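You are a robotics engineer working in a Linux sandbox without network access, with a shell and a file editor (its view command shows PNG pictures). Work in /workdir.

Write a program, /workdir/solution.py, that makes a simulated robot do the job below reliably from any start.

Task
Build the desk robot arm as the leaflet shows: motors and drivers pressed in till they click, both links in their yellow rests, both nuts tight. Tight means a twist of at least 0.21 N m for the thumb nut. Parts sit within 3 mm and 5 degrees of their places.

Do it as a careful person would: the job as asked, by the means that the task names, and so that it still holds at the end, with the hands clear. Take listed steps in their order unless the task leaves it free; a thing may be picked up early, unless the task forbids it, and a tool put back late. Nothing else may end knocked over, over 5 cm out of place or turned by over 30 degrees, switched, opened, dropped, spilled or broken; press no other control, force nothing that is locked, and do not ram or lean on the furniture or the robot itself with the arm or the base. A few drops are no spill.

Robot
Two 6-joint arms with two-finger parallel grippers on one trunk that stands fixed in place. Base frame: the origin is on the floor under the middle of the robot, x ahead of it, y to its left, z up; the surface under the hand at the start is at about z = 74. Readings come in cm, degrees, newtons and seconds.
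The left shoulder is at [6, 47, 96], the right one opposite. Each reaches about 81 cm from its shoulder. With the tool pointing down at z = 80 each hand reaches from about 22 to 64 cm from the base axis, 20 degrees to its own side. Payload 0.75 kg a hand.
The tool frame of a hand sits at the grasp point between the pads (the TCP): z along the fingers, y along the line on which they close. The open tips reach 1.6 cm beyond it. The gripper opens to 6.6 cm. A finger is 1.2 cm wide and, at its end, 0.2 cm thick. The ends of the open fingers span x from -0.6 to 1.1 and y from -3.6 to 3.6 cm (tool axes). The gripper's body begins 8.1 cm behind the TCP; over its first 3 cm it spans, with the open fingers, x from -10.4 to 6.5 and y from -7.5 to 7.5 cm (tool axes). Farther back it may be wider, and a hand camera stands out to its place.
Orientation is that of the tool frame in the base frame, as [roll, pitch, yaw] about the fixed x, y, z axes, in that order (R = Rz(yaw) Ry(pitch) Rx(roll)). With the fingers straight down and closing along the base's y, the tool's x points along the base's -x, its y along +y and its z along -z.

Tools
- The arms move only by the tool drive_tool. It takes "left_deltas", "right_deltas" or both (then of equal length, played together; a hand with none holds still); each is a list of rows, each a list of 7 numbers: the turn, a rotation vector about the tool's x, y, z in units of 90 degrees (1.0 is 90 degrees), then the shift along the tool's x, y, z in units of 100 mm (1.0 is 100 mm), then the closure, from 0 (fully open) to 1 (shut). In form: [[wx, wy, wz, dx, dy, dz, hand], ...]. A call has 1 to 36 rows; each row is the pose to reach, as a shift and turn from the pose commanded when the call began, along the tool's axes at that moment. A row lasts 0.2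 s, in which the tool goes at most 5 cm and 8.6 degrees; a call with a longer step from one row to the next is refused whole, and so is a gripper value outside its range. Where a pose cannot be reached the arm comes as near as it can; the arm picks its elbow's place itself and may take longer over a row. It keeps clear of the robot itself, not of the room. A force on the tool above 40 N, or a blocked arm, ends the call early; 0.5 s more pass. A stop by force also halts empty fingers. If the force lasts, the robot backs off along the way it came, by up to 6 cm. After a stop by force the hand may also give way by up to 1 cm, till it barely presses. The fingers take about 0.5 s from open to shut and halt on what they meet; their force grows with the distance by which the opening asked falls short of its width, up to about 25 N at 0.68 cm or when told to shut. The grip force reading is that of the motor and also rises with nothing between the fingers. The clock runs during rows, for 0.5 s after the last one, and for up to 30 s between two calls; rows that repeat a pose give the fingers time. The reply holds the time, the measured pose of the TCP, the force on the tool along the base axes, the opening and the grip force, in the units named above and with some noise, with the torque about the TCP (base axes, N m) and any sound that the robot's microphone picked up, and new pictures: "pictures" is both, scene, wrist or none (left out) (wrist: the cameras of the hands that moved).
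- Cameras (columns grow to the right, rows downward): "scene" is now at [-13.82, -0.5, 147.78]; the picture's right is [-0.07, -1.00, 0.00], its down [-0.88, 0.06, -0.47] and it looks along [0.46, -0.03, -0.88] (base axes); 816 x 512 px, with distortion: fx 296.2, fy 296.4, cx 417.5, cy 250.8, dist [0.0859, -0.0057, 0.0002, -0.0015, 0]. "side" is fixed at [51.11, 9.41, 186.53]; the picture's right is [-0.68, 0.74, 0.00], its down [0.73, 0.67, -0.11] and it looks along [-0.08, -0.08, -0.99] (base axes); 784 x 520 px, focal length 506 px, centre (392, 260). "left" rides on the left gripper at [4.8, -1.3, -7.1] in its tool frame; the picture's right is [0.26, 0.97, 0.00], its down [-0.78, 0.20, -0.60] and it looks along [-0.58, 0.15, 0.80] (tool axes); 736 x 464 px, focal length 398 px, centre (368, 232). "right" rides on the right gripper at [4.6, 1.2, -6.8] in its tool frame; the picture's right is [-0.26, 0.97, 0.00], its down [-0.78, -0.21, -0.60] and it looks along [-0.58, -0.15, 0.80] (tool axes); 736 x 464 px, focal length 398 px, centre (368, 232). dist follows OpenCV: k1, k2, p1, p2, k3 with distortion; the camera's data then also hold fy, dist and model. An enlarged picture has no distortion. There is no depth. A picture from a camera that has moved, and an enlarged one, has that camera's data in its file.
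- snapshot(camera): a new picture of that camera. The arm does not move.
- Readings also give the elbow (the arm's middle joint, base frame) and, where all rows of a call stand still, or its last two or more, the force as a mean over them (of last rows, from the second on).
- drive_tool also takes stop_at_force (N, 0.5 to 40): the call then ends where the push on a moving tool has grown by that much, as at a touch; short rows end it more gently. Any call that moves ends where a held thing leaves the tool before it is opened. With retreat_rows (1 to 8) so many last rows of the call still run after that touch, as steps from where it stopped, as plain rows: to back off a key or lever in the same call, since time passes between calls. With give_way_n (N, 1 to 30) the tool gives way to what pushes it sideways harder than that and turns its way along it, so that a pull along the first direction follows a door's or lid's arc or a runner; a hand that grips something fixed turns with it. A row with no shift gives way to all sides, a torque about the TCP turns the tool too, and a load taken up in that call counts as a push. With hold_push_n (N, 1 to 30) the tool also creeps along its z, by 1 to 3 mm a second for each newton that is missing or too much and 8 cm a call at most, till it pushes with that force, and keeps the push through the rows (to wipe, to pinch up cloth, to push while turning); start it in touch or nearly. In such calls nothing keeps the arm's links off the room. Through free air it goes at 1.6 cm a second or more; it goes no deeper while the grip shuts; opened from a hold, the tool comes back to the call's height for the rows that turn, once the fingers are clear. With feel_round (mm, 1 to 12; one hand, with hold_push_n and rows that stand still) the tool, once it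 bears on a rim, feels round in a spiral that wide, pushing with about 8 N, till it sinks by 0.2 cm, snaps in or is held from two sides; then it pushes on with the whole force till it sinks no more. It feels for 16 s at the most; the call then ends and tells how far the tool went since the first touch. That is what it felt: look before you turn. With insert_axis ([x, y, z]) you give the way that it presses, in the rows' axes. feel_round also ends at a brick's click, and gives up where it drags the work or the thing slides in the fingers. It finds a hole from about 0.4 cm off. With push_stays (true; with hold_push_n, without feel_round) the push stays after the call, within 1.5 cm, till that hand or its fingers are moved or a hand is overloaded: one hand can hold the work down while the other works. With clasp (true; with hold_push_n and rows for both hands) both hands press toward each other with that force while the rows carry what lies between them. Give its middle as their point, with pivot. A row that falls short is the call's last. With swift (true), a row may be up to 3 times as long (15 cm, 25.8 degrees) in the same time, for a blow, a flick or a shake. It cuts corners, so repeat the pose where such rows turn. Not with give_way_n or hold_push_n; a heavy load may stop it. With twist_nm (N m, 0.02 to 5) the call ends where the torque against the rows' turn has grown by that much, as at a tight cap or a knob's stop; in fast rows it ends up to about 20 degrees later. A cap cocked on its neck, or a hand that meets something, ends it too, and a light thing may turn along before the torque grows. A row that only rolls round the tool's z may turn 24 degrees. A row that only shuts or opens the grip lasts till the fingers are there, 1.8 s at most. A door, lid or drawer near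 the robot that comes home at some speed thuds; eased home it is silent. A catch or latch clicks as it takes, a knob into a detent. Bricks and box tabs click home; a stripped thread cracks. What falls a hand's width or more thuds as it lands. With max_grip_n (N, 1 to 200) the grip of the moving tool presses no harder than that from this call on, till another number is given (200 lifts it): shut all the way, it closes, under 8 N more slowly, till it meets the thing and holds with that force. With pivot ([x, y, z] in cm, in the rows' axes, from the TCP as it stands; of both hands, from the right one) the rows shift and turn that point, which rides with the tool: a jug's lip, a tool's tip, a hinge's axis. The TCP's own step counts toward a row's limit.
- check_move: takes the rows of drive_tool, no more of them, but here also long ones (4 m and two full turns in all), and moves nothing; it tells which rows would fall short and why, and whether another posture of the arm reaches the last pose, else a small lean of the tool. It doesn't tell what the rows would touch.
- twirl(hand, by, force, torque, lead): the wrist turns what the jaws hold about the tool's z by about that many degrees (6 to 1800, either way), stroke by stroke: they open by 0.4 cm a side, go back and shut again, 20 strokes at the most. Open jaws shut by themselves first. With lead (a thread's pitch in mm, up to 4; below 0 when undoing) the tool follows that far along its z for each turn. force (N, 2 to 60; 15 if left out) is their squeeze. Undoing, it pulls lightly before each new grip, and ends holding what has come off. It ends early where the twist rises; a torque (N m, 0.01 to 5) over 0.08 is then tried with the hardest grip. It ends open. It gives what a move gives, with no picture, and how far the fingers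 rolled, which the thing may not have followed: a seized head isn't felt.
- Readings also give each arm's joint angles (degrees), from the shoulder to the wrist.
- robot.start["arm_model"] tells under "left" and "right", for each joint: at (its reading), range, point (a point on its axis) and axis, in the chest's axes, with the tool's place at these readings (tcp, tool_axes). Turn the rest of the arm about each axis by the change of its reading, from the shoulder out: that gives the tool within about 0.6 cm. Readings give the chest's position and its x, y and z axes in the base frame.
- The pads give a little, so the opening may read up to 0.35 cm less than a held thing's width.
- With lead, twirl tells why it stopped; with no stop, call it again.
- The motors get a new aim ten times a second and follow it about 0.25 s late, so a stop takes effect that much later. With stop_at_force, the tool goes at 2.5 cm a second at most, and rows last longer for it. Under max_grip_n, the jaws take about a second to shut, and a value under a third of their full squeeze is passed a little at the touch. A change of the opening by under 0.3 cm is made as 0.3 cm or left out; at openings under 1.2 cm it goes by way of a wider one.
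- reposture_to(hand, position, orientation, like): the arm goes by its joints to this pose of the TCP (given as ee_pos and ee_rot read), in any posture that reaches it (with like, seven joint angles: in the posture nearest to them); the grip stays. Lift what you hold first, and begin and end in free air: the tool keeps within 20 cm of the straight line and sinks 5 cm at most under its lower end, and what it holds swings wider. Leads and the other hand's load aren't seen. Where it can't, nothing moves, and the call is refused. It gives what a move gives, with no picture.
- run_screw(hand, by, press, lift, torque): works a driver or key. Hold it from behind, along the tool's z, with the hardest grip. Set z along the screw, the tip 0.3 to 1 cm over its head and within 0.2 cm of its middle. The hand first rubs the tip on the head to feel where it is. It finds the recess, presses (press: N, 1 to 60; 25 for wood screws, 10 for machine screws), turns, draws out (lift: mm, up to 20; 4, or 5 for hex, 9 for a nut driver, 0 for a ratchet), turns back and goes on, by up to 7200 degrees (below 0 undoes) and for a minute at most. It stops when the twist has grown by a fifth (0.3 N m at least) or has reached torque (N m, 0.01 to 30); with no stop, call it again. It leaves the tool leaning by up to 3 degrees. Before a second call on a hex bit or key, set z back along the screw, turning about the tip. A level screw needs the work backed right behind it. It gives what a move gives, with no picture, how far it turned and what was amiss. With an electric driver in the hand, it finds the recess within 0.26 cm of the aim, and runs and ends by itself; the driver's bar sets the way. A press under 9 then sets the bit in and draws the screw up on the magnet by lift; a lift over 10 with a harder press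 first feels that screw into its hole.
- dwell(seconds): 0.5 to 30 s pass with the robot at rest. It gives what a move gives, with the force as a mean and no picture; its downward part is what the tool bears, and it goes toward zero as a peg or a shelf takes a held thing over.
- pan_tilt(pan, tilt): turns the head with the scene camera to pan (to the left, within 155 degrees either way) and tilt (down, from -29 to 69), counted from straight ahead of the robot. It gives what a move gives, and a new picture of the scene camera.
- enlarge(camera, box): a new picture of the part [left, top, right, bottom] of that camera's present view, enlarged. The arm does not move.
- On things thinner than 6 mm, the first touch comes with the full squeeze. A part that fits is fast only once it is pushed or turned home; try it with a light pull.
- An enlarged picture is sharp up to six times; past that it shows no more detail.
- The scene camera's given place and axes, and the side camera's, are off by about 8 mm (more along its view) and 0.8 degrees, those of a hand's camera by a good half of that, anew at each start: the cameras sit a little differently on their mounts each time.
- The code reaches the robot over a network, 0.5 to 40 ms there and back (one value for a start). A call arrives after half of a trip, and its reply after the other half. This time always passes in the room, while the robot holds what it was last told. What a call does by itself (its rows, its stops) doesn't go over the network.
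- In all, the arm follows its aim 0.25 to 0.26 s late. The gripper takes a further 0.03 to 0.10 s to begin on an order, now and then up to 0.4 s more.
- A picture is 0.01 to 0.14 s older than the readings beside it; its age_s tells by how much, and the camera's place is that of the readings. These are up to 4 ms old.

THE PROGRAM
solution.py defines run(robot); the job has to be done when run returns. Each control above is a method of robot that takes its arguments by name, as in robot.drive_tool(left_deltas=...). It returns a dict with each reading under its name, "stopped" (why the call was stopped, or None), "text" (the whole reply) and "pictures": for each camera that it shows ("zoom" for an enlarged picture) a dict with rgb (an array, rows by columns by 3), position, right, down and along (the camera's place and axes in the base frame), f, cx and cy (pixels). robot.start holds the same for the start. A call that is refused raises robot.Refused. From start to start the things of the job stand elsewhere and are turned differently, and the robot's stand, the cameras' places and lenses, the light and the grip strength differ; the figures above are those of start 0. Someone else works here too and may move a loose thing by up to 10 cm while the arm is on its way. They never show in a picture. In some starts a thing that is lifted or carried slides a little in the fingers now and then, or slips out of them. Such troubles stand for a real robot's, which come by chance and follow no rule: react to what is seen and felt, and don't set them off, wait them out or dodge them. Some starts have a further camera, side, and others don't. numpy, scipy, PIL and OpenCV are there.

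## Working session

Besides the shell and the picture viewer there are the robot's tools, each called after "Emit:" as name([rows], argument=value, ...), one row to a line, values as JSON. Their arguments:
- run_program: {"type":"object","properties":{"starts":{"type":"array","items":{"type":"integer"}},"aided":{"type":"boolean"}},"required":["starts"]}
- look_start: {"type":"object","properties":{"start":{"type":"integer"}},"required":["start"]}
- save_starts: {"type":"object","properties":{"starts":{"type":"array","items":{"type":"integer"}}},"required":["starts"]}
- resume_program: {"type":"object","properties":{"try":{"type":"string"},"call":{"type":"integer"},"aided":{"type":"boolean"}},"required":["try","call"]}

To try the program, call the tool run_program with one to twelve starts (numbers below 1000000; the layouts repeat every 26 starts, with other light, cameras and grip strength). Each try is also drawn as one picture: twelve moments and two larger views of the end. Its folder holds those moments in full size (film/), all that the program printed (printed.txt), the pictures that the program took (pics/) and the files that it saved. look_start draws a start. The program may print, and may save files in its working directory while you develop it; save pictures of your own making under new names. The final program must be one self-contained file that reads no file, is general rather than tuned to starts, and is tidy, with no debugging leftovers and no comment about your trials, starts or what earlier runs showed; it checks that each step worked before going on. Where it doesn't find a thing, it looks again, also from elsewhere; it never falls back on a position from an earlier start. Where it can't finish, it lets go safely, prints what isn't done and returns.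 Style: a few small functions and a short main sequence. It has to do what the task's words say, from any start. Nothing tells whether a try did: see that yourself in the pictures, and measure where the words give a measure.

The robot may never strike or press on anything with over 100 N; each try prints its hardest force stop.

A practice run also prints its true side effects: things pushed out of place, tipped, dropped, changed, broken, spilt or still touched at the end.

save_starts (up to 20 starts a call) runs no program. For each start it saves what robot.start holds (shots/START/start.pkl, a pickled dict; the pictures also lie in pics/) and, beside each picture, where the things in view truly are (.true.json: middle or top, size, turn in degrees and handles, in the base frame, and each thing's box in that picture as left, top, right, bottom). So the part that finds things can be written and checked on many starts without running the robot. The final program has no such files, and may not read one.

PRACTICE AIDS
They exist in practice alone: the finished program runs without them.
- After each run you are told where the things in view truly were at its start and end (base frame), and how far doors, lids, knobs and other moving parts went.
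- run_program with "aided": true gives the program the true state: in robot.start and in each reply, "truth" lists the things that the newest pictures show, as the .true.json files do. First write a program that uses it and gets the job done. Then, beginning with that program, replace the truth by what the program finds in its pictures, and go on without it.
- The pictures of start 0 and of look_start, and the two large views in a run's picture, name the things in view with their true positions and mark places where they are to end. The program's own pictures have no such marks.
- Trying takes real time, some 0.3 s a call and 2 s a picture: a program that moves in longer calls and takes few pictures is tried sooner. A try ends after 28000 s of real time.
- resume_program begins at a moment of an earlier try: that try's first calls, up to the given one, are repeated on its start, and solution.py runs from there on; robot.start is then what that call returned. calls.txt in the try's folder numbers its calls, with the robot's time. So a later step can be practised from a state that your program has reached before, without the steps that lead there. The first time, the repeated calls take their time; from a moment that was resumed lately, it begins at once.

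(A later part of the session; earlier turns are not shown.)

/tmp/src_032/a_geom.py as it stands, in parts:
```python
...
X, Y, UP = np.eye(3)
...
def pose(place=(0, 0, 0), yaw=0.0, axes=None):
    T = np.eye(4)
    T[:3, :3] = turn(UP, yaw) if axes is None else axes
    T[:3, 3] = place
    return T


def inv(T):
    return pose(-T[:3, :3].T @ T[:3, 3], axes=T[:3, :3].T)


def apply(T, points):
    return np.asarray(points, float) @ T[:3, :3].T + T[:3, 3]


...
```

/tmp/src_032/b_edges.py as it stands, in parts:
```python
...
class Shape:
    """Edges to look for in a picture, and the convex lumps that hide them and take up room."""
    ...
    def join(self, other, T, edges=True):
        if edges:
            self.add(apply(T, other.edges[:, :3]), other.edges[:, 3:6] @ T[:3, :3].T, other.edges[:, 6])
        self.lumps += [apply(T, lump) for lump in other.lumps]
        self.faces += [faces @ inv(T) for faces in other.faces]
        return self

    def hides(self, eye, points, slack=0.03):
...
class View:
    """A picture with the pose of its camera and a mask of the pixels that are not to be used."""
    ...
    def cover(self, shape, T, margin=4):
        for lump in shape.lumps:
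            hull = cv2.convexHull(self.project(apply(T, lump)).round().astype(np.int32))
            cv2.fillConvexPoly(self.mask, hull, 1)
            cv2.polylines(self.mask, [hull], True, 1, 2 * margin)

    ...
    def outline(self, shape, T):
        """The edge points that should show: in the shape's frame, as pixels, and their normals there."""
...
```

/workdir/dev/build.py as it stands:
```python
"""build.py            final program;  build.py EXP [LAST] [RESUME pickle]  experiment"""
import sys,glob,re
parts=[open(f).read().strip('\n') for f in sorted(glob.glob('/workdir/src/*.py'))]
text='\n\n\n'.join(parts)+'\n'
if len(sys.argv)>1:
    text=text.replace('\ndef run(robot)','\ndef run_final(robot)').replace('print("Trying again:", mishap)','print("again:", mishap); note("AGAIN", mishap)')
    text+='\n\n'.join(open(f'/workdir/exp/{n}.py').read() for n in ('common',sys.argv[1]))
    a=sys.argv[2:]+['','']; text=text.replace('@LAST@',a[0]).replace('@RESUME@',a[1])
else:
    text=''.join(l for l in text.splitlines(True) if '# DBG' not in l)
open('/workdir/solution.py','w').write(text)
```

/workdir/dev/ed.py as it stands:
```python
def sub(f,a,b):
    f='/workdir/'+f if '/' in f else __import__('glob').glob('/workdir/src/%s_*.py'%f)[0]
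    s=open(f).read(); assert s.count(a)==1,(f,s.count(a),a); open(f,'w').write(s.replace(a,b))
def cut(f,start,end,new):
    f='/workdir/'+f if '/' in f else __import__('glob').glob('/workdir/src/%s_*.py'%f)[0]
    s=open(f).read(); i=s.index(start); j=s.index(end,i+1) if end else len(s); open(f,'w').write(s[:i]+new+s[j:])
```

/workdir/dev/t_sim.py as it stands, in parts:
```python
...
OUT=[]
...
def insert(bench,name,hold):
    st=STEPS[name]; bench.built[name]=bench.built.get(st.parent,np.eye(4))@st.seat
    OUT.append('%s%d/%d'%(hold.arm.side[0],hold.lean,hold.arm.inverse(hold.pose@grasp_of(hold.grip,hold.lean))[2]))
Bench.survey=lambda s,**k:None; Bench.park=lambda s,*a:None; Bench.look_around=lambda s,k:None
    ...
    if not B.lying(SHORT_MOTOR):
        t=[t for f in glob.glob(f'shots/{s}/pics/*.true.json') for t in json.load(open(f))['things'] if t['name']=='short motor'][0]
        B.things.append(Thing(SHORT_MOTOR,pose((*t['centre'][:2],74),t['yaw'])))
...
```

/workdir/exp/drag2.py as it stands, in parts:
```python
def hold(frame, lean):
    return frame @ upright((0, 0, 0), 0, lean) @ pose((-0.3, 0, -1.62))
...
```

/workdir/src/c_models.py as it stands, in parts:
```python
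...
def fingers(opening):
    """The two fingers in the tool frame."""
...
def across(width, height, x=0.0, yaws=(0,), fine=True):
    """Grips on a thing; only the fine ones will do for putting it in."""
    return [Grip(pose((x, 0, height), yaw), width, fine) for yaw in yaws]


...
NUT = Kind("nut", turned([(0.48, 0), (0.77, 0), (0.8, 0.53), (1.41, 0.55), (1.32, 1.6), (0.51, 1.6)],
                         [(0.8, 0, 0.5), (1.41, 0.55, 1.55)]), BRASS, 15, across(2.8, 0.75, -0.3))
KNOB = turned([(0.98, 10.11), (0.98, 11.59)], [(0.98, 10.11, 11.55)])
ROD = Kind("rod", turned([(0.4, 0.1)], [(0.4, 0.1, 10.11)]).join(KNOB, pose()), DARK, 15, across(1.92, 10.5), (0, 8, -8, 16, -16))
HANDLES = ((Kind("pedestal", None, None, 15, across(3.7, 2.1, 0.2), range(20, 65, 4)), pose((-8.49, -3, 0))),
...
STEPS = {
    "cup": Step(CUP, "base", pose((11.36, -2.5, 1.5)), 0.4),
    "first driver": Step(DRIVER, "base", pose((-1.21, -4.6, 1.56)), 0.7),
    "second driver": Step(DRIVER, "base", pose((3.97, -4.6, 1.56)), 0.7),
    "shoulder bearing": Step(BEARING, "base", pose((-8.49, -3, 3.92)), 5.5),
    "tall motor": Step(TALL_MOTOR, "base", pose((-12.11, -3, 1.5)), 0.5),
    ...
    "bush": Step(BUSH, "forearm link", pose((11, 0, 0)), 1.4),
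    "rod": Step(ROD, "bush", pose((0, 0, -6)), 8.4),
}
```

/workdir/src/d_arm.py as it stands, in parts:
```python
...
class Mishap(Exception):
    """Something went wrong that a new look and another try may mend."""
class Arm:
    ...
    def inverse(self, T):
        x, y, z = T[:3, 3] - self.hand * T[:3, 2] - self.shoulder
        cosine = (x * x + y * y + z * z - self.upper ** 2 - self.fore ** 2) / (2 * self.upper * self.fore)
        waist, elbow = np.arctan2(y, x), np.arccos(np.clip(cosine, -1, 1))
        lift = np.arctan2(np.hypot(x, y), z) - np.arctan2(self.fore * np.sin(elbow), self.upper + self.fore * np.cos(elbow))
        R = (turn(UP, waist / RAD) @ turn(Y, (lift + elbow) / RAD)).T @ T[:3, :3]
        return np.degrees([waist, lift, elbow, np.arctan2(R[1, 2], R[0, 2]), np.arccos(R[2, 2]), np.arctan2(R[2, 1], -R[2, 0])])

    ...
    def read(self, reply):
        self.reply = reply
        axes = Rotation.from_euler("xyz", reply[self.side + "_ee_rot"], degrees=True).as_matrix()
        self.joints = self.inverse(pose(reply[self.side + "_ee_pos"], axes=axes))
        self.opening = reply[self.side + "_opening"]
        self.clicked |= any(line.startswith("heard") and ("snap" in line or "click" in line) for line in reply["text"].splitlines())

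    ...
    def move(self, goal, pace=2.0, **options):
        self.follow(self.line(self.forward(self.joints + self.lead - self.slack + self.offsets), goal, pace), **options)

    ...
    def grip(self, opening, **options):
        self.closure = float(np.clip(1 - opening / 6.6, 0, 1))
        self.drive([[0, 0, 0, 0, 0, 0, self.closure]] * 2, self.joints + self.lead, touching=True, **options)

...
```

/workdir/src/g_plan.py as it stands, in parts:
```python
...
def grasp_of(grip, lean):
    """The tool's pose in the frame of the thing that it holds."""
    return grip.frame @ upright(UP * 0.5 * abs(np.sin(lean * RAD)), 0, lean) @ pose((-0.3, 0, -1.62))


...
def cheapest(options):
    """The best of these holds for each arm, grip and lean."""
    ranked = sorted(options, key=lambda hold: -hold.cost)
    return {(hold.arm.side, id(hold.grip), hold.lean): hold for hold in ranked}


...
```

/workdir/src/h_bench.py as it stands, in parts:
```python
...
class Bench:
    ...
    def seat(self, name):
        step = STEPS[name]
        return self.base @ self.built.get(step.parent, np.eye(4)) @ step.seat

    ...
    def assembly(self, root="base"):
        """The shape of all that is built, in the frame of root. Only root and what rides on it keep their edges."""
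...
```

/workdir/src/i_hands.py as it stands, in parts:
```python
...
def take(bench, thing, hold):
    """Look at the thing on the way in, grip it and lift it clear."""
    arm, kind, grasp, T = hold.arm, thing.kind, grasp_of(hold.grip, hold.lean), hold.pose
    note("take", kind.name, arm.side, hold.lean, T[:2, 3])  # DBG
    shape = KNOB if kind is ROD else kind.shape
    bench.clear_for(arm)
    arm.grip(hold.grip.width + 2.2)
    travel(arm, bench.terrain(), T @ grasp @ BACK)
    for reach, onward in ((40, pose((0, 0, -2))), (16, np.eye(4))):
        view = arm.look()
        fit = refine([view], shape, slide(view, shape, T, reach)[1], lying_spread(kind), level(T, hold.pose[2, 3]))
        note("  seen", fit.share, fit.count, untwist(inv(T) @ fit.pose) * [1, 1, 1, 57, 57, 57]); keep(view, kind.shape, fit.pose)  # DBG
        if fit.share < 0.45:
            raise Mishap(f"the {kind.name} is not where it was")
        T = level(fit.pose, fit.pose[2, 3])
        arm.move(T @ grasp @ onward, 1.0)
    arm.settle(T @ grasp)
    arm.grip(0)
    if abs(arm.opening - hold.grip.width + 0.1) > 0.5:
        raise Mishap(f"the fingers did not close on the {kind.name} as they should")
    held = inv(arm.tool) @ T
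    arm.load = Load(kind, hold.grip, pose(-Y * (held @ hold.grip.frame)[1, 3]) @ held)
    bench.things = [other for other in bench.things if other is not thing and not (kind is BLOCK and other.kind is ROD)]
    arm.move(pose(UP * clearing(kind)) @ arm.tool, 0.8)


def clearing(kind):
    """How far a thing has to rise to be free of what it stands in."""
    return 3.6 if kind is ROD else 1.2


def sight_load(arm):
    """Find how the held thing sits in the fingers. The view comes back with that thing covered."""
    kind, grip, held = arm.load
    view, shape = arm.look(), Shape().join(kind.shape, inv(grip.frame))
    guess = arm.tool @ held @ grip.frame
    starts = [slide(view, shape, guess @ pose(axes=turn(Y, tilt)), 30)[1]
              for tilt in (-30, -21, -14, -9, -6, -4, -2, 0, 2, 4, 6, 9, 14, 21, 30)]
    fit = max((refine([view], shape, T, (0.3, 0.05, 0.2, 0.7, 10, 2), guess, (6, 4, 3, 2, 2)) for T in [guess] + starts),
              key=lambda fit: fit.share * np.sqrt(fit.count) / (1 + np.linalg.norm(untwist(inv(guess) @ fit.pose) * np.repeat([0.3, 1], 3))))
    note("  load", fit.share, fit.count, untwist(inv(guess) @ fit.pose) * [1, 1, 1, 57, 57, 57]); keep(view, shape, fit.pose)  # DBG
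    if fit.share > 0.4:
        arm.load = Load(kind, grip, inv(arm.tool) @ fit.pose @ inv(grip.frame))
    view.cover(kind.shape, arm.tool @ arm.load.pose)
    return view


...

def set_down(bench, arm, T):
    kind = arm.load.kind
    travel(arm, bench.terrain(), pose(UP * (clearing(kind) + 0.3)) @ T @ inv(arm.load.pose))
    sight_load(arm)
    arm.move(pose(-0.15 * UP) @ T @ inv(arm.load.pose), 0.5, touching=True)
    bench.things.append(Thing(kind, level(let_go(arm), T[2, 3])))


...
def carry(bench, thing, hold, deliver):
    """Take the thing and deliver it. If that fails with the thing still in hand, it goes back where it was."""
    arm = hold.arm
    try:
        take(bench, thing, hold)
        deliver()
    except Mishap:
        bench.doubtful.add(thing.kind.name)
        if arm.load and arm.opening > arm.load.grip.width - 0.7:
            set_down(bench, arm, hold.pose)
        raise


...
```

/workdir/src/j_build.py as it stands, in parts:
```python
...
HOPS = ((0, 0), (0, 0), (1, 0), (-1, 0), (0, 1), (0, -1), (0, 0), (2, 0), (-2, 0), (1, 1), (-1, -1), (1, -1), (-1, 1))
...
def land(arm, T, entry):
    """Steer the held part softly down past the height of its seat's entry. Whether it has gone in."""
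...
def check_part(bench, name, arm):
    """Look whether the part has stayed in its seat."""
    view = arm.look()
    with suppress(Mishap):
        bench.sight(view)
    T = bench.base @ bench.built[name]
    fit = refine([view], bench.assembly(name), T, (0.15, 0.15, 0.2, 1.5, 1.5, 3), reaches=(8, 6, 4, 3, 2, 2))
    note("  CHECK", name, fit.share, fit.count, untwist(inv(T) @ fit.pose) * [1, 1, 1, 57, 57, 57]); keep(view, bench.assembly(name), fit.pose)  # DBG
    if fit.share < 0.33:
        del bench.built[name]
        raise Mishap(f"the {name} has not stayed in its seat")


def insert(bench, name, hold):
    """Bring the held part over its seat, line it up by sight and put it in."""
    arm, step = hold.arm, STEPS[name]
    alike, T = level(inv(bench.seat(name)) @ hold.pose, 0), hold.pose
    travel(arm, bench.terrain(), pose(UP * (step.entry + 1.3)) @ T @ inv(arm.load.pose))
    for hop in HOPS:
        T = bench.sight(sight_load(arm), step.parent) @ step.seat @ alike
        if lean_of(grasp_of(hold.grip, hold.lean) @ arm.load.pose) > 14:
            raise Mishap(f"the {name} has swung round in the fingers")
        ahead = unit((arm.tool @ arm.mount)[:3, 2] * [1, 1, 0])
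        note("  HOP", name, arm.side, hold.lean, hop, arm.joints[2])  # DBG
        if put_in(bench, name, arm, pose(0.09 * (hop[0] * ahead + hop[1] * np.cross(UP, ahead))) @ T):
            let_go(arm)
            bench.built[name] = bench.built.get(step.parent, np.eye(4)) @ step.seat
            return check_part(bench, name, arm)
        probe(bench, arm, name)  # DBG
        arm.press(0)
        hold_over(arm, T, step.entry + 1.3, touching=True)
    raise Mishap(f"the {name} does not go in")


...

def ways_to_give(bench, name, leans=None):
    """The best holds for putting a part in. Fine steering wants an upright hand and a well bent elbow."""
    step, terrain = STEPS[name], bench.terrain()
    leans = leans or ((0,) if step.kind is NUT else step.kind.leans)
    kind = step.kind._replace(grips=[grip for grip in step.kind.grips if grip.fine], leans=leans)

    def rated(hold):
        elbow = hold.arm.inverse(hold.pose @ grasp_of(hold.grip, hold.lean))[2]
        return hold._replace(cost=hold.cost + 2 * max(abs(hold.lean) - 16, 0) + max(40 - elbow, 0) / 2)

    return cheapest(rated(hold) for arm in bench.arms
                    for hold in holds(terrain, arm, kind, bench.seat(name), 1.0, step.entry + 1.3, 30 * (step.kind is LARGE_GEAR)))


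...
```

View /tmp/m.png

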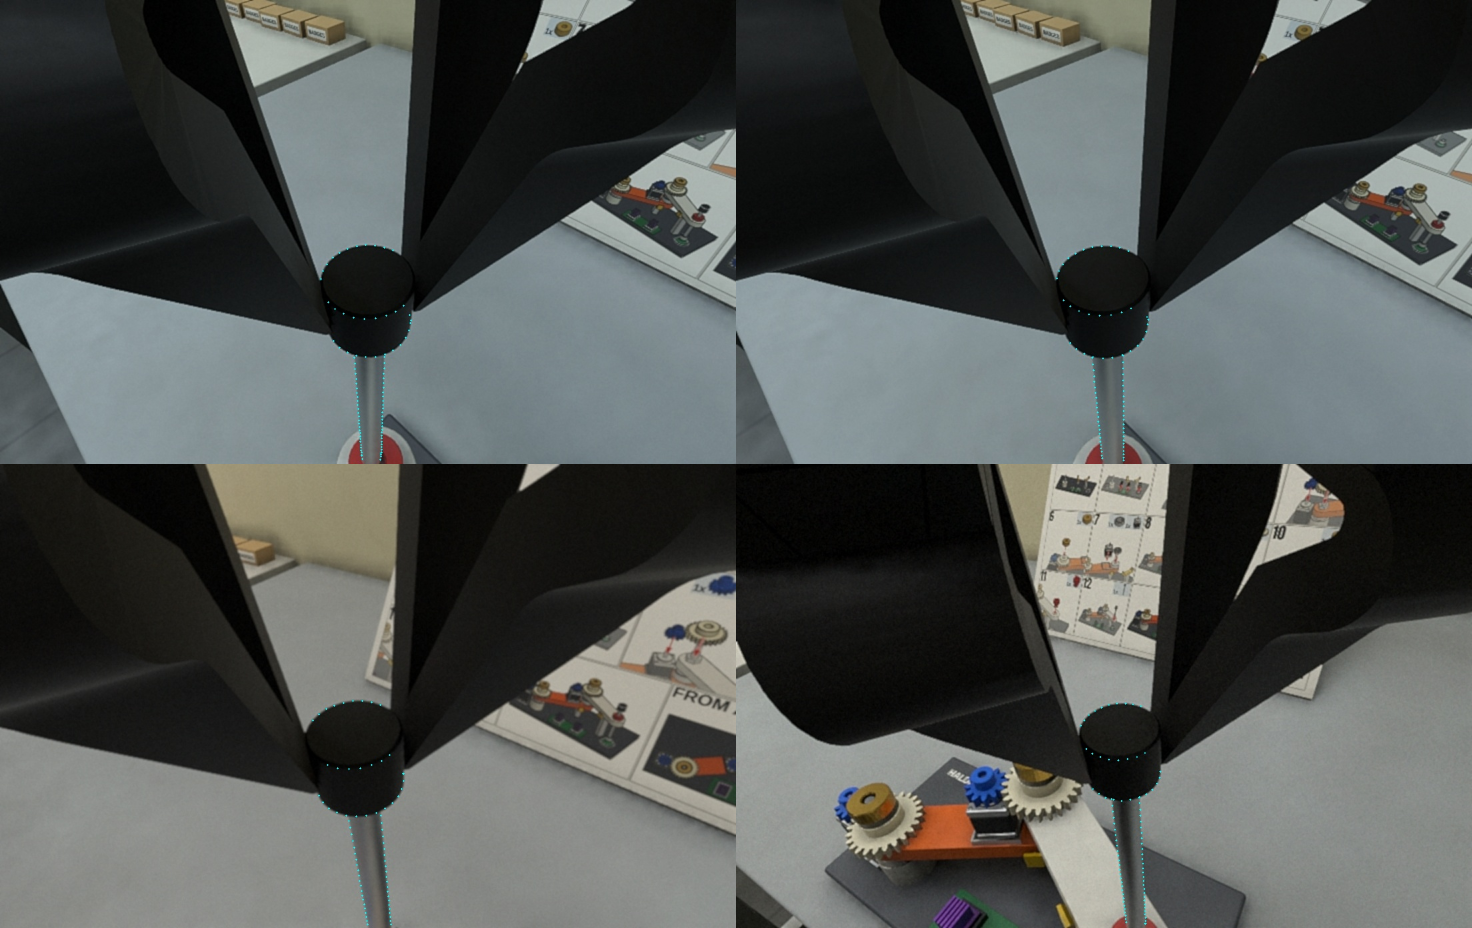

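```bash
cd /workdir; grep -B32 "^1309 .*AGAIN" runs/034_start48/log.txt | grep -v "land\|low" | cut -c1-130; echo; grep -B8 -A14 "AGAIN the nut slipped" runs/034_start48/log.txt | cut -c1-150; for s in 48 49; do echo; grep -B2 "HOP" runs/034_start$s/log.txt | grep -v "part\|load\|--" | awk '/base/{b=$4" "$5} /HOP/{print $4,$5,$6,$7,$8, b}' | tr '\n' ';'; done; grep "twists" runs/034*/log.txt | cut -c1-120
```

```text
1223 1655     stroke 135.02 [-0.13 -0.19  0.13] 2.58 False
1232 1669     stroke 135.34 [-0.1  -0.21  0.03] 2.59 False
1240 1683     stroke 134.93 [-0.11 -0.13 -0.09] 2.59 False
1247 1693    STOP drive_tool stopped in row 4 (right hand): the torque grew by the amount asked
1247 1693     stroke -105.38 [-0.01  0.06 -0.24] 2.59 True
1254 1700     twists [0.15, 0.35, 0.4, 0.36, 0.38, 0.41, 0.38]
1259 1705     stroke -125.45 [-0.09  0.03 -0.24] 2.66 True
1266 1712     twists [0.32, 0.42, 0.48, 0.37, 0.39, 0.41, 0.37]
1272 1718   base 0.48 373 [ 0.04 -0.03 -0.01]
1272 1718   CHECK elbow nut 0.92 84 [ 0.    0.11 -0.24  0.08  0.55  0.  ]
1273 1720 ===== bush cpu 109.76
1273 1720 take bush right 8 [ 51.14 -36.67]
1277 1728   seen 0.69 86 [ 0.04 -0.09  0.14  0.07  0.07  0.  ]
1279 1730   seen 0.77 88 [-0.    0.01 -0.01  0.06 -0.03 -0.  ]
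1287 1741   load 0.82 68 [ 0.16 -0.07 -0.02  0.09 -0.24 -0.  ]
1287 1741   base 0.62 34 [-0.15 -0.05 -0.  ]
1287 1741   part forearm link 0.64 34 [ 0.   -0.   -0.    0.    0.02  0.  ]
1287 1741   HOP bush right 8 (0, 0) 44.59
1298 1751     pressed 12 85.66 [5.7, 5.4, 7.8] 
1299 1752     pressed 20 85.64 [5.2, 7.2, 24.0] 
1300 1753   KIN [-0.04 -0.01 -0.14]
1301 1754   load 0.84 68 [-0.01 -0.01  0.01 -0.27  1.01 -0.  ]
1301 1754   base 0.28 21 [-0.16  0.09  0.  ]
1304 1760   load 0.87 68 [ 0.03  0.   -0.02  0.2  -2.41  0.  ]
1309 1766 AGAIN the base is not where it was

1088 1465   base 0.59 757 [-0.02  0.05 -0.  ]
1088 1465   CHECK elbow large gear 0.85 211 [ 0.   -0.   -0.05 -0.35 -0.37  2.37]
1089 1466 ===== elbow nut cpu 93.94
1089 1466 shift to [33.  9.]
1089 1466 take nut left 16 [63.3  22.57]
1092 1474   seen 0.87 86 [ 0.09  0.28 -0.04  0.06 -0.15 -0.  ]
1094 1476   seen 0.88 86 [ 0.02  0.03  0.06  0.06 -0.04  0.  ]
1104 1484    STOP drive_tool stopped in row 1 (left hand): the held thing left the tool
1104 1484 AGAIN the nut slipped out of the fingers
1118 1505   identify nut [62.55 22.45] [(0, np.float64(0.92)), (90, np.float64(0.62)), (180, np.float64(0.47))]
1118 1505 survey [ 37.04 -12.03] 89.93 []
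1118 1505 shift to [33.  9.]
1118 1505 take nut left 16 [62.86 22.59]
1121 1510   seen 0.86 86 [ 0.03  0.03 -0.03  0.03 -0.1  -0.  ]
1123 1512   seen 0.87 86 [-0.01  0.02  0.04  0.04 -0.01  0.  ]
1129 1521   load 0.97 59 [0.19 0.03 0.03 0.1  0.01 0.22]
1134 1526 shift to [ 51. -30.]
1134 1526 take nut right 16 [32.94  8.94]
1139 1540   seen 0.59 86 [-0.02 -0.13 -0.17  0.02 -0.03  0.  ]
1141 1542   seen 0.91 85 [ 0.11 -0.03 -0.18 -0.05 -0.03  0.  ]
1149 1553   load 0.95 64 [ 0.14 -0.09 -0.07  0.28 -0.4  -0.73]
1154 1559 take nut right 0 [ 51.01 -29.99]
1157 1562   seen 0.82 84 [-0.12  0.1   0.   -0.02 -0.14 -0.  ]

cup left -8 (0, 0) 0.87 83;first driver right 16 (0, 0.71 185;second driver right 16 (0, 0.60 233;second driver right 16 (0, 0.57 253;second driver right 16 (1, 0.58 217;second driver right 16 (-1, 0.73 243;second driver right 16 (0, 0.76 237;shoulder bearing right 16 (0, 0.77 208;tall motor right 16 (0, 0.74 298;upper link right 0 (0, 0.71 152;upper link right 0 (0, 0.63 147;shoulder small gear right 0 0.64 218;shoulder small gear right 0 0.62 216;shoulder large gear right 0 0.63 251;shoulder nut right 0 (0, 0.56 357;elbow bearing left 16 (0, 0.80 709;short motor right 0 (0, 0.82 364;forearm link right 0 (0, 0.77 259;elbow small gear right 16 0.70 475;elbow large gear left 16 0.78 269;elbow nut right 0 (0, 0.59 621;bush right 8 (0, 0) 0.62 34;bush right 8 (0, 0) 0.64 33;rod right 8 (0, 0) 0.38 21;
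cup left -8 (0, 0) 0.81 75;first driver right 0 (0, 0.80 199;second driver right 8 (0, 0.82 67;shoulder bearing right 0 (0, 0.77 137;tall motor right 0 (0, 0.77 329;upper link right 0 (0, 0.81 107;shoulder small gear right 16 0.67 195;shoulder large gear right 0 0.63 252;shoulder nut right 0 (0, 0.53 377;elbow bearing left 16 (0, 0.79 660;short motor right 8 (0, 0.73 315;forearm link right 0 (0, 0.67 279;elbow small gear left -24 0.81 515;elbow large gear left 16 0.73 187;elbow nut right 0 (0, 0.53 664;bush left 8 (0, 0) 0.63 279;runs/034_start48/log.txt:827 1138     twists [0.1, 0.27, 0.4, 0.43, 0.51, 0.5, 0.5]
runs/034_start48/log.txt:839 1150     twists [0.41, 0.45, 0.46, 0.47, 0.46, 0.48, 0.26]
runs/034_start48/log.txt:1254 1700     twists [0.15, 0.35, 0.4, 0.36, 0.38, 0.41, 0.38]
runs/034_start48/log.txt:1266 1712     twists [0.32, 0.42, 0.48, 0.37, 0.39, 0.41, 0.37]
runs/034_start49/log.txt:784 1145     twists [0.2, 0.27, 0.31, 0.27, 0.25, 0.29, 0.26]
runs/034_start49/log.txt:798 1158     twists [0.02, 0.09, 0.12, 0.26, 0.34, 0.35, 0.37]
runs/034_start49/log.txt:1174 1673     twists [0.11, 0.23, 0.31, 0.46, 0.47, 0.49, 0.54]
runs/034_start49/log.txt:1188 1687     twists [0.34, 0.38, 0.35, 0.32, 0.21, 0.23, 0.12]
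```

```bash
cd /workdir; cat > /tmp/e.py <<'E'
exec(open('/workdir/dev/ed.py').read())
sub('c','across(1.92, 10.5), (0, 8, -8, 16, -16))','across(1.92, 10.5), (0, -8, -16))')
sub('c','pose((0, 0, -6)), 8.4)','pose((0, 0, -6)), 8.25)')
cut('j','def ways_to_give','    return cheapest(rated','''def ways_to_give(bench, name, leans=None):
    """The best holds for putting a part in. Fine steering wants an upright hand, a well bent elbow and much of the base in view."""
    step, terrain, marks = STEPS[name], bench.terrain(), apply(bench.base, bench.assembly().edges[:, :3])
    leans = leans or ((0,) if step.kind is NUT else step.kind.leans)
    kind = step.kind._replace(grips=[grip for grip in step.kind.grips if grip.fine], leans=leans)

    def rated(hold):
        tool = hold.pose @ grasp_of(hold.grip, hold.lean)
        x, y, z = apply(inv(pose(UP * (step.entry + 1.3)) @ tool @ hold.arm.mount), marks).T
        shown, elbow = np.sum((abs(x) < 0.9 * z) & (abs(y + 0.28 * z) < 0.28 * z)), hold.arm.inverse(tool)[2]
        return hold._replace(cost=hold.cost + 2 * max(abs(hold.lean) - 16, 0) + max(40 - elbow, 0) / 2 + max(200 - shown, 0) / 12)

''')
sub('h','''        if fit.share < 0.33:
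            raise Mishap("the base is not where it was")
        self.base = fit.pose
''','''        if fit.share < 0.3 and fit.count > 80:
            raise Mishap("the base is not where it was")
        self.base = fit.pose if fit.share > 0.3 else self.base
''')
sub('i','''    """Look at the thing on the way in, grip it and lift it clear."""''','''    """Look at the thing on the way in, grip it and lift it clear. Gives the pose in which it stood."""''')
sub('i','''    arm.move(pose(UP * clearing(kind)) @ arm.tool, 0.8)
''','''    arm.move(pose(UP * clearing(kind)) @ arm.tool, 0.8)
    return T
''')
sub('i','''    sight_load(arm)
    arm.move(pose(-0.15''','''    sight_load(arm)
    for hop in HOPS * (kind is ROD):
        if land(arm, pose(0.09 * np.r_[hop, 0]) @ T, 2.55):
            break
    arm.move(pose(-0.15''')
sub('i','''    arm = hold.arm
    try:
        take(bench, thing, hold)''','''    arm, T = hold.arm, hold.pose
    try:
        T = take(bench, thing, hold)''')
sub('i','set_down(bench, arm, hold.pose)','set_down(bench, arm, T)')
sub('j','arm.load.pose) > 14:','arm.load.pose) > (28 if step.kind is ROD else 14):')
sub('j','if fit.share < 0.33:\n        del','if fit.share < 0.25:\n        del')
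sub('dev/t_sim.py',"""    OUT.append('%s%d/%d'%(hold.arm.side[0],hold.lean,hold.arm.inverse(hold.pose@grasp_of(hold.grip,hold.lean))[2]))""",
"""    OUT.append('%s%d/%d'%(hold.arm.side[0],hold.lean,hold.arm.inverse(tool)[2])+'@%d#%d'%(hold.arm.inverse(tool)[5],n))""")
sub('dev/t_sim.py',"""    st=STEPS[name]; bench""","""    tool=hold.pose@grasp_of(hold.grip,hold.lean); v=View(dict(rgb=np.zeros((464,736,3)),f=398,cx=368,cy=232),pose(UP*(STEPS[name].entry+1.3))@tool@hold.arm.mount)
    v.cover(fingers(hold.grip.width),pose(UP*(STEPS[name].entry+1.3))@tool); v.cover(STEPS[name].kind.shape,pose(UP*(STEPS[name].entry+1.3))@hold.pose); n=len(v.outline(bench.assembly(),bench.base)[0])
    st=STEPS[name]; bench""")
E
python3 /tmp/e.py; export OMP_NUM_THREADS=1 OPENBLAS_NUM_THREADS=1; (python3 dev/t_sim.py 48 49 13 ) & python3 dev/t_sim.py 15 16 19 17; wait; grep "stroke" runs/034_start48/log.txt | head -12 | cut -c1-100
```

```text
15 [bush>33,30 l0] [nut>36,-30 r0] [driver>30,-33 r0] [small g>39,-36 r0] [large g>33,39 l0] [short m>30,24 l0] [bearing>33,-39 r0] drag2 [cup>48,-6 l34] r8/95@-11#96 r0/58@60#297 l8/43@28#206 l0/71@3#236 l8/87@43#403 l0/67@3#238 l0/79@-8#265 l0/70@3#451 l0/70@3#568 r0/49@-7#339 l8/50@3#262 r0/49@-127#603 r0/39@10#628 r8/59@-8#380 r0/46@-7#461 l-24/29@152#57 r0/82@5#607 43s
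16 [driver>42,27 l0] [small g>36,30 l0] [large g>36,-24 r0] [tall mo>33,24 l0] drag2 r8/94@-12#99 l0/51@-61#237 l8/42@28#203 l0/70@4#247 l0/80@36#392 [upper l>54,41 l40] l0/66@3#257 l0/78@-8#285 l0/69@4#486 [nut>57,48 l8] l0/70@4#586 r16/70@9#292 r0/41@-64#620 r0/54@-7#241 r0/38@10#585 r0/45@7#456 [nut>51,-21 r22] r0/45@7#583 [bush>51,-21 r40] r0/84@5#451 r0/82@5#583 32s
19 [cup>45,24 l0] [nut>30,21 l0] [driver>30,-33 r0] [small g>36,-45 r0] [large g>45,-48 r0] [tall mo>51,21 l0] drag2 [cup>48,0 l16] r16/102@10#145 r0/58@60#276 r0/73@-31#295 l0/71@3#252 l0/80@35#384 l0/67@3#263 r16/33@-12#120 l0/70@3#484 l0/70@3#589 r16/71@-10#367 r0/42@-63#608 r0/54@-7#233 [small g>48,18 l40] l8/48@-13#386 r0/46@-7#274 [nut>51,-21 r16] r0/46@-7#426 r0/84@5#432 r0/82@5#561 36s
17 [cup>33,18 l0] [nut>30,24 l0] [driver>36,-30 r0] [small g>30,-27 r0] drag2 [cup>48,0 l16] r16/102@10#166 r0/58@60#298 l8/43@28#202 [bearing>54,30 l28] l0/71@3#242 l0/80@35#393 l-8/56@3#155 r16/33@-12#126 l0/70@3#472 l0/70@3#570 [bearing>51,-21 r34] r0/49@-7#339 r8/49@-69#509 r0/54@-7#260 r0/39@10#613 r0/46@-7#328 r0/46@-7#466 r16/100@8#547 r0/82@5#635 32s
755 1022     stroke 135.05 [-0.16 -0.04  0.99] 2.67 False
763 1035     stroke 135.05 [-0.12 -0.01  0.88] 2.67 False
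771 1049     stroke 135.07 [-0.1   0.03  0.75] 2.69 False
780 1063     stroke 134.87 [-0.13  0.13  0.58] 2.69 False
788 1077     stroke 135.33 [-0.11  0.03  0.49] 2.69 False
796 1091     stroke 134.95 [-0.13 -0.03  0.38] 2.67 False
804 1105     stroke 135.09 [-0.14 -0.05  0.3 ] 2.58 False
812 1118     stroke 134.89 [-0.12 -0.01  0.18] 2.58 False
820 1131     stroke 50.11 [-0.04 -0.05  0.08] 2.59 True
832 1144     stroke 28.59 [-0.07 -0.08  0.08] 2.63 True
1182 1587     stroke 135.19 [-0.12 -0.2   0.5 ] 2.67 False
1191 1601     stroke 135.19 [-0.1  -0.02  0.55] 2.59 FalseTraceback (most recent call last):
  File "/workdir/dev/t_sim.py", line 22, in <module>
    B=Bench(Fake(s)); B.base=S['base']; B.table=S['table']; B.things=[Thing(KINDS[n],T) for n,T in S['loose']+S.get('fixed',[])]
            ~~~~^^^
  File "<string>", line 6, in __init__
FileNotFoundError: [Errno 2] No such file or directory: '/workdir/shots/48/start.pkl'
```

```bash
cd /workdir; sed -i 's/B=Bench(Fake(s))/B=Bench(Fake(s%26))/; s#shots/{s}/pics#shots/{s%26}/pics#' dev/t_sim.py; export OMP_NUM_THREADS=1 OPENBLAS_NUM_THREADS=1; (python3 dev/t_sim.py 48 49 1 ) & python3 dev/t_sim.py 4 12 20; wait
```

```text
4 [bush>30,-33 r0] [cup>30,9 l0] [small g>45,24 l0] [small g>39,-33 r0] [short m>33,-48 r0] [bearing>48,-39 r0] drag2 l-8/43@-109#63 r0/73@44#235 [driver>33,9 l0] r16/75@-57#83 r0/90@-6#169 [tall mo>30,9 l0] r8/100@-66#360 [upper l>31,9 l0] r16/91@-100#224 r0/94@-10#252 r0/89@-6#363 r0/89@-6#439 l16/34@-5#650 r0/83@-70#404 r0/74@-5#365 l-24/30@-165#320 l16/31@-5#235 [nut>30,12 l0] [nut>42,-33 r22] r0/77@-6#678 r0/34@-4#52 r-8/44@125#768 40s
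48 [cup>42,-33 r0] [nut>57,-45 r0] [bearing>45,12 l16] drag2 [cup>48,0 r16] l16/40@90#134 [driver>33,9 l0] r16/85@63#221 [driver>33,9 l8] r16/44@-138#294 [bearing>48,-3 l34] r8/97@-7#231 [tall mo>33,9 l0] r16/103@-81#288 [upper l>51,-15 l34] r0/89@-79#221 r0/94@-10#250 r0/89@-6#361 r0/89@-6#441 l16/34@-5#654 r0/83@-70#404 r0/74@-5#377 [small g>33,12 l8] r16/97@6#574 l16/31@-5#238 [nut>33,9 l16] [nut>54,-27 r16] r0/77@-6#686 r0/34@-4#52 [block>57,-39 r24] r-8/44@125#767 [block>72,-48 r24] 41s
12 [cup>36,18 l0] [driver>33,-33 r0] [driver>39,-33 r0] [small g>45,24 l0] [small g>54,-33 r8] [bearing>48,-39 r0] drag2 l-8/41@-109#63 r0/71@43#242 r8/66@-47#89 r0/88@-6#173 [tall mo>33,9 l0] r16/102@-81#280 [upper l>51,-12 l22] r0/88@-79#207 r0/93@-10#250 r0/87@-6#378 r0/88@-6#449 l16/32@-5#661 [short m>57,-39 r34] r0/82@-70#396 r-16/52@-5#409 l-24/28@-165#314 l16/29@-4#234 [nut>33,9 l22] [nut>51,-30 r16] r0/76@-6#708 l8/44@5#219 r-8/43@125#748 43s
49 [forearm>54,-24 r0] [bush>39,15 l0] [cup>33,-48 r0] [small g>30,9 l0] [small g>39,27 l0] [bearing>51,-45 r0] [short m>57,-48 r0] drag2 [cup>48,0 r16] l16/40@90#140 [driver>36,9 l0] r16/85@63#219 [driver>36,9 l0] r16/44@-138#282 r0/90@-6#153 [tall mo>48,-18 r28] r0/96@-54#358 [upper l>48,-3 l0] r16/92@-100#215 r16/109@-17#255 r0/89@-6#336 [nut>33,9 l0] [nut>30,-33 r16] r0/89@-6#420 l16/34@-5#657 r0/83@-70#392 r0/74@-5#360 l-24/30@-165#306 l16/31@-5#234 FAIL the elbow nut is not to be seen 56s
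1 [bush>36,-39 r0] [cup>33,-33 r0] [nut>45,24 l0] [nut>36,-48 r0] [driver>33,30 l0] [small g>39,15 l0] drag2 [cup>48,0 r16] l16/40@90#139 [driver>48,0 l16] r16/85@63#215 [driver>48,0 l-16] r16/75@-57#81 r16/105@-10#288 [tall mo>33,9 l16] r16/103@-81#287 [upper l>48,-2 l34] r16/92@-100#221 [small g>33,9 l0] r16/109@-17#284 r0/89@-6#348 r0/89@-6#428 [bearing>57,-51 r34] r0/79@-6#535 r0/83@-70#399 r0/74@-5#362 [small g>33,9 l0] r16/97@6#563 l16/31@-5#233 [nut>33,12 l0] [nut>51,-24 r22] r0/77@-6#672 r0/34@-4#50 r-8/44@125#776 54s
20 [forearm>30,-48 r0] [bush>39,-33 r0] [nut>51,-27 r0] [driver>36,-39 r0] [small g>27,-42 r0] [tall mo>42,27 l0] [short m>39,21 l8] drag2 l-8/42@-109#64 r0/73@44#231 [driver>33,9 l0] r16/75@-57#82 r0/90@-6#154 [tall mo>30,9 l0] r8/100@-66#370 [upper l>30,9 l0] r16/92@-100#214 r0/94@-10#235 [large g>30,12 l0] r16/104@-10#306 r0/89@-6#414 l16/34@-5#664 [short m>45,18 l0] l22/23@-5#473 r0/74@-5#347 l-24/30@-165#318 [large g>57,-51 r34] r0/77@-6#526 [nut>30,12 l0] [nut>54,-27 r22] r0/77@-6#681 r0/34@-4#48 r-8/44@125#764 69s
```

```bash
cd /workdir; cat > /tmp/e.py <<'E'
exec(open('/workdir/dev/ed.py').read())
sub('j','''    step, terrain, marks = STEPS[name], bench.terrain(), apply(bench.base, bench.assembly().edges[:, :3])
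''','''    step, terrain, shape = STEPS[name], bench.terrain(), Shape().join(bench.assembly(), bench.base)
    marks = shape.edges[~shape.hides(apply(bench.seat(name), UP * (step.entry + 11)), shape.edges[:, :3]), :3]
''')
sub('j','max(200 - shown, 0) / 12','max(150 - shown, 0) / 10')
E
python3 /tmp/e.py; export OMP_NUM_THREADS=1 OPENBLAS_NUM_THREADS=1; (python3 dev/t_sim.py 48 15 ) & python3 dev/t_sim.py 4 19; wait
```

```text
48 [cup>42,-33 r0] [nut>57,-45 r0] [bearing>45,12 l16] drag2 [cup>33,12 r22] l-8/42@-109#64 [driver>33,9 l0] r16/85@63#221 [driver>33,9 l8] r16/44@-138#294 [bearing>48,-3 l34] r8/97@-7#231 [tall mo>33,9 l0] r16/103@-81#288 [upper l>51,-15 l34] r0/89@-79#221 r0/94@-10#250 r0/89@-6#361 r0/89@-6#441 l16/34@-5#654 r0/83@-70#404 r0/74@-5#377 [small g>33,12 l8] r16/97@6#574 l16/31@-5#238 [nut>33,9 l16] [nut>54,-27 r16] r0/77@-6#686 r0/34@9#152 [block>57,-39 r24] r-8/44@125#767 [block>72,-48 r24] 40s
4 [bush>30,-33 r0] [cup>30,9 l0] [small g>45,24 l0] [small g>39,-33 r0] [short m>33,-48 r0] [bearing>48,-39 r0] drag2 l-8/43@-109#63 r0/73@44#235 [driver>33,9 l0] r16/75@-57#83 r0/90@-6#169 [tall mo>30,9 l0] r8/100@-66#360 [upper l>31,9 l0] r16/91@-100#224 r0/94@-10#252 r0/89@-6#363 r0/89@-6#439 l16/34@-5#650 r0/83@-70#404 r0/74@-5#365 l-24/30@-165#320 l16/31@-5#235 [nut>30,12 l0] [nut>42,-33 r22] r0/77@-6#678 r0/34@9#150 r-8/44@125#768 43s
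19 [cup>45,24 l0] [nut>30,21 l0] [driver>30,-33 r0] [small g>36,-45 r0] [large g>45,-48 r0] [tall mo>51,21 l0] drag2 [cup>48,0 l16] r16/102@10#145 r0/58@60#276 r0/73@-31#295 l0/71@3#252 l0/80@35#384 l0/67@3#263 r16/32@23#155 l0/70@3#484 l0/70@3#589 r16/71@-10#367 r0/42@-63#608 r0/54@-7#233 [small g>48,18 l40] l8/48@-13#386 r0/46@-7#274 [nut>51,-21 r16] r0/46@-7#426 r0/84@5#432 r0/82@5#561 37s
15 [bush>33,30 l0] [nut>36,-30 r0] [driver>30,-33 r0] [small g>39,-36 r0] [large g>33,39 l0] [short m>30,24 l0] [bearing>33,-39 r0] drag2 [cup>48,-3 l34] r16/102@10#168 r0/58@60#297 l8/43@28#206 l0/71@3#236 l8/87@43#403 l0/67@3#238 l0/79@-8#265 l0/70@3#451 l0/70@3#568 r0/49@-7#339 l8/50@3#262 r0/49@-127#603 r0/39@10#628 r8/59@-8#380 r0/46@-7#461 l-24/29@152#57 r0/82@5#607 43s
```

```bash
cd /workdir; python3 dev/build.py main x; rm -rf /tmp/src_035; cp -r src /tmp/src_035; free -m; df -h /workdir | tail -1
```

```text
               total        used        free      shared  buff/cache   available
Mem:            3984         341        3482          13         402        3643
Swap:              0           0           0
/dev/vda        252G  5.6G   76G   7% /
```

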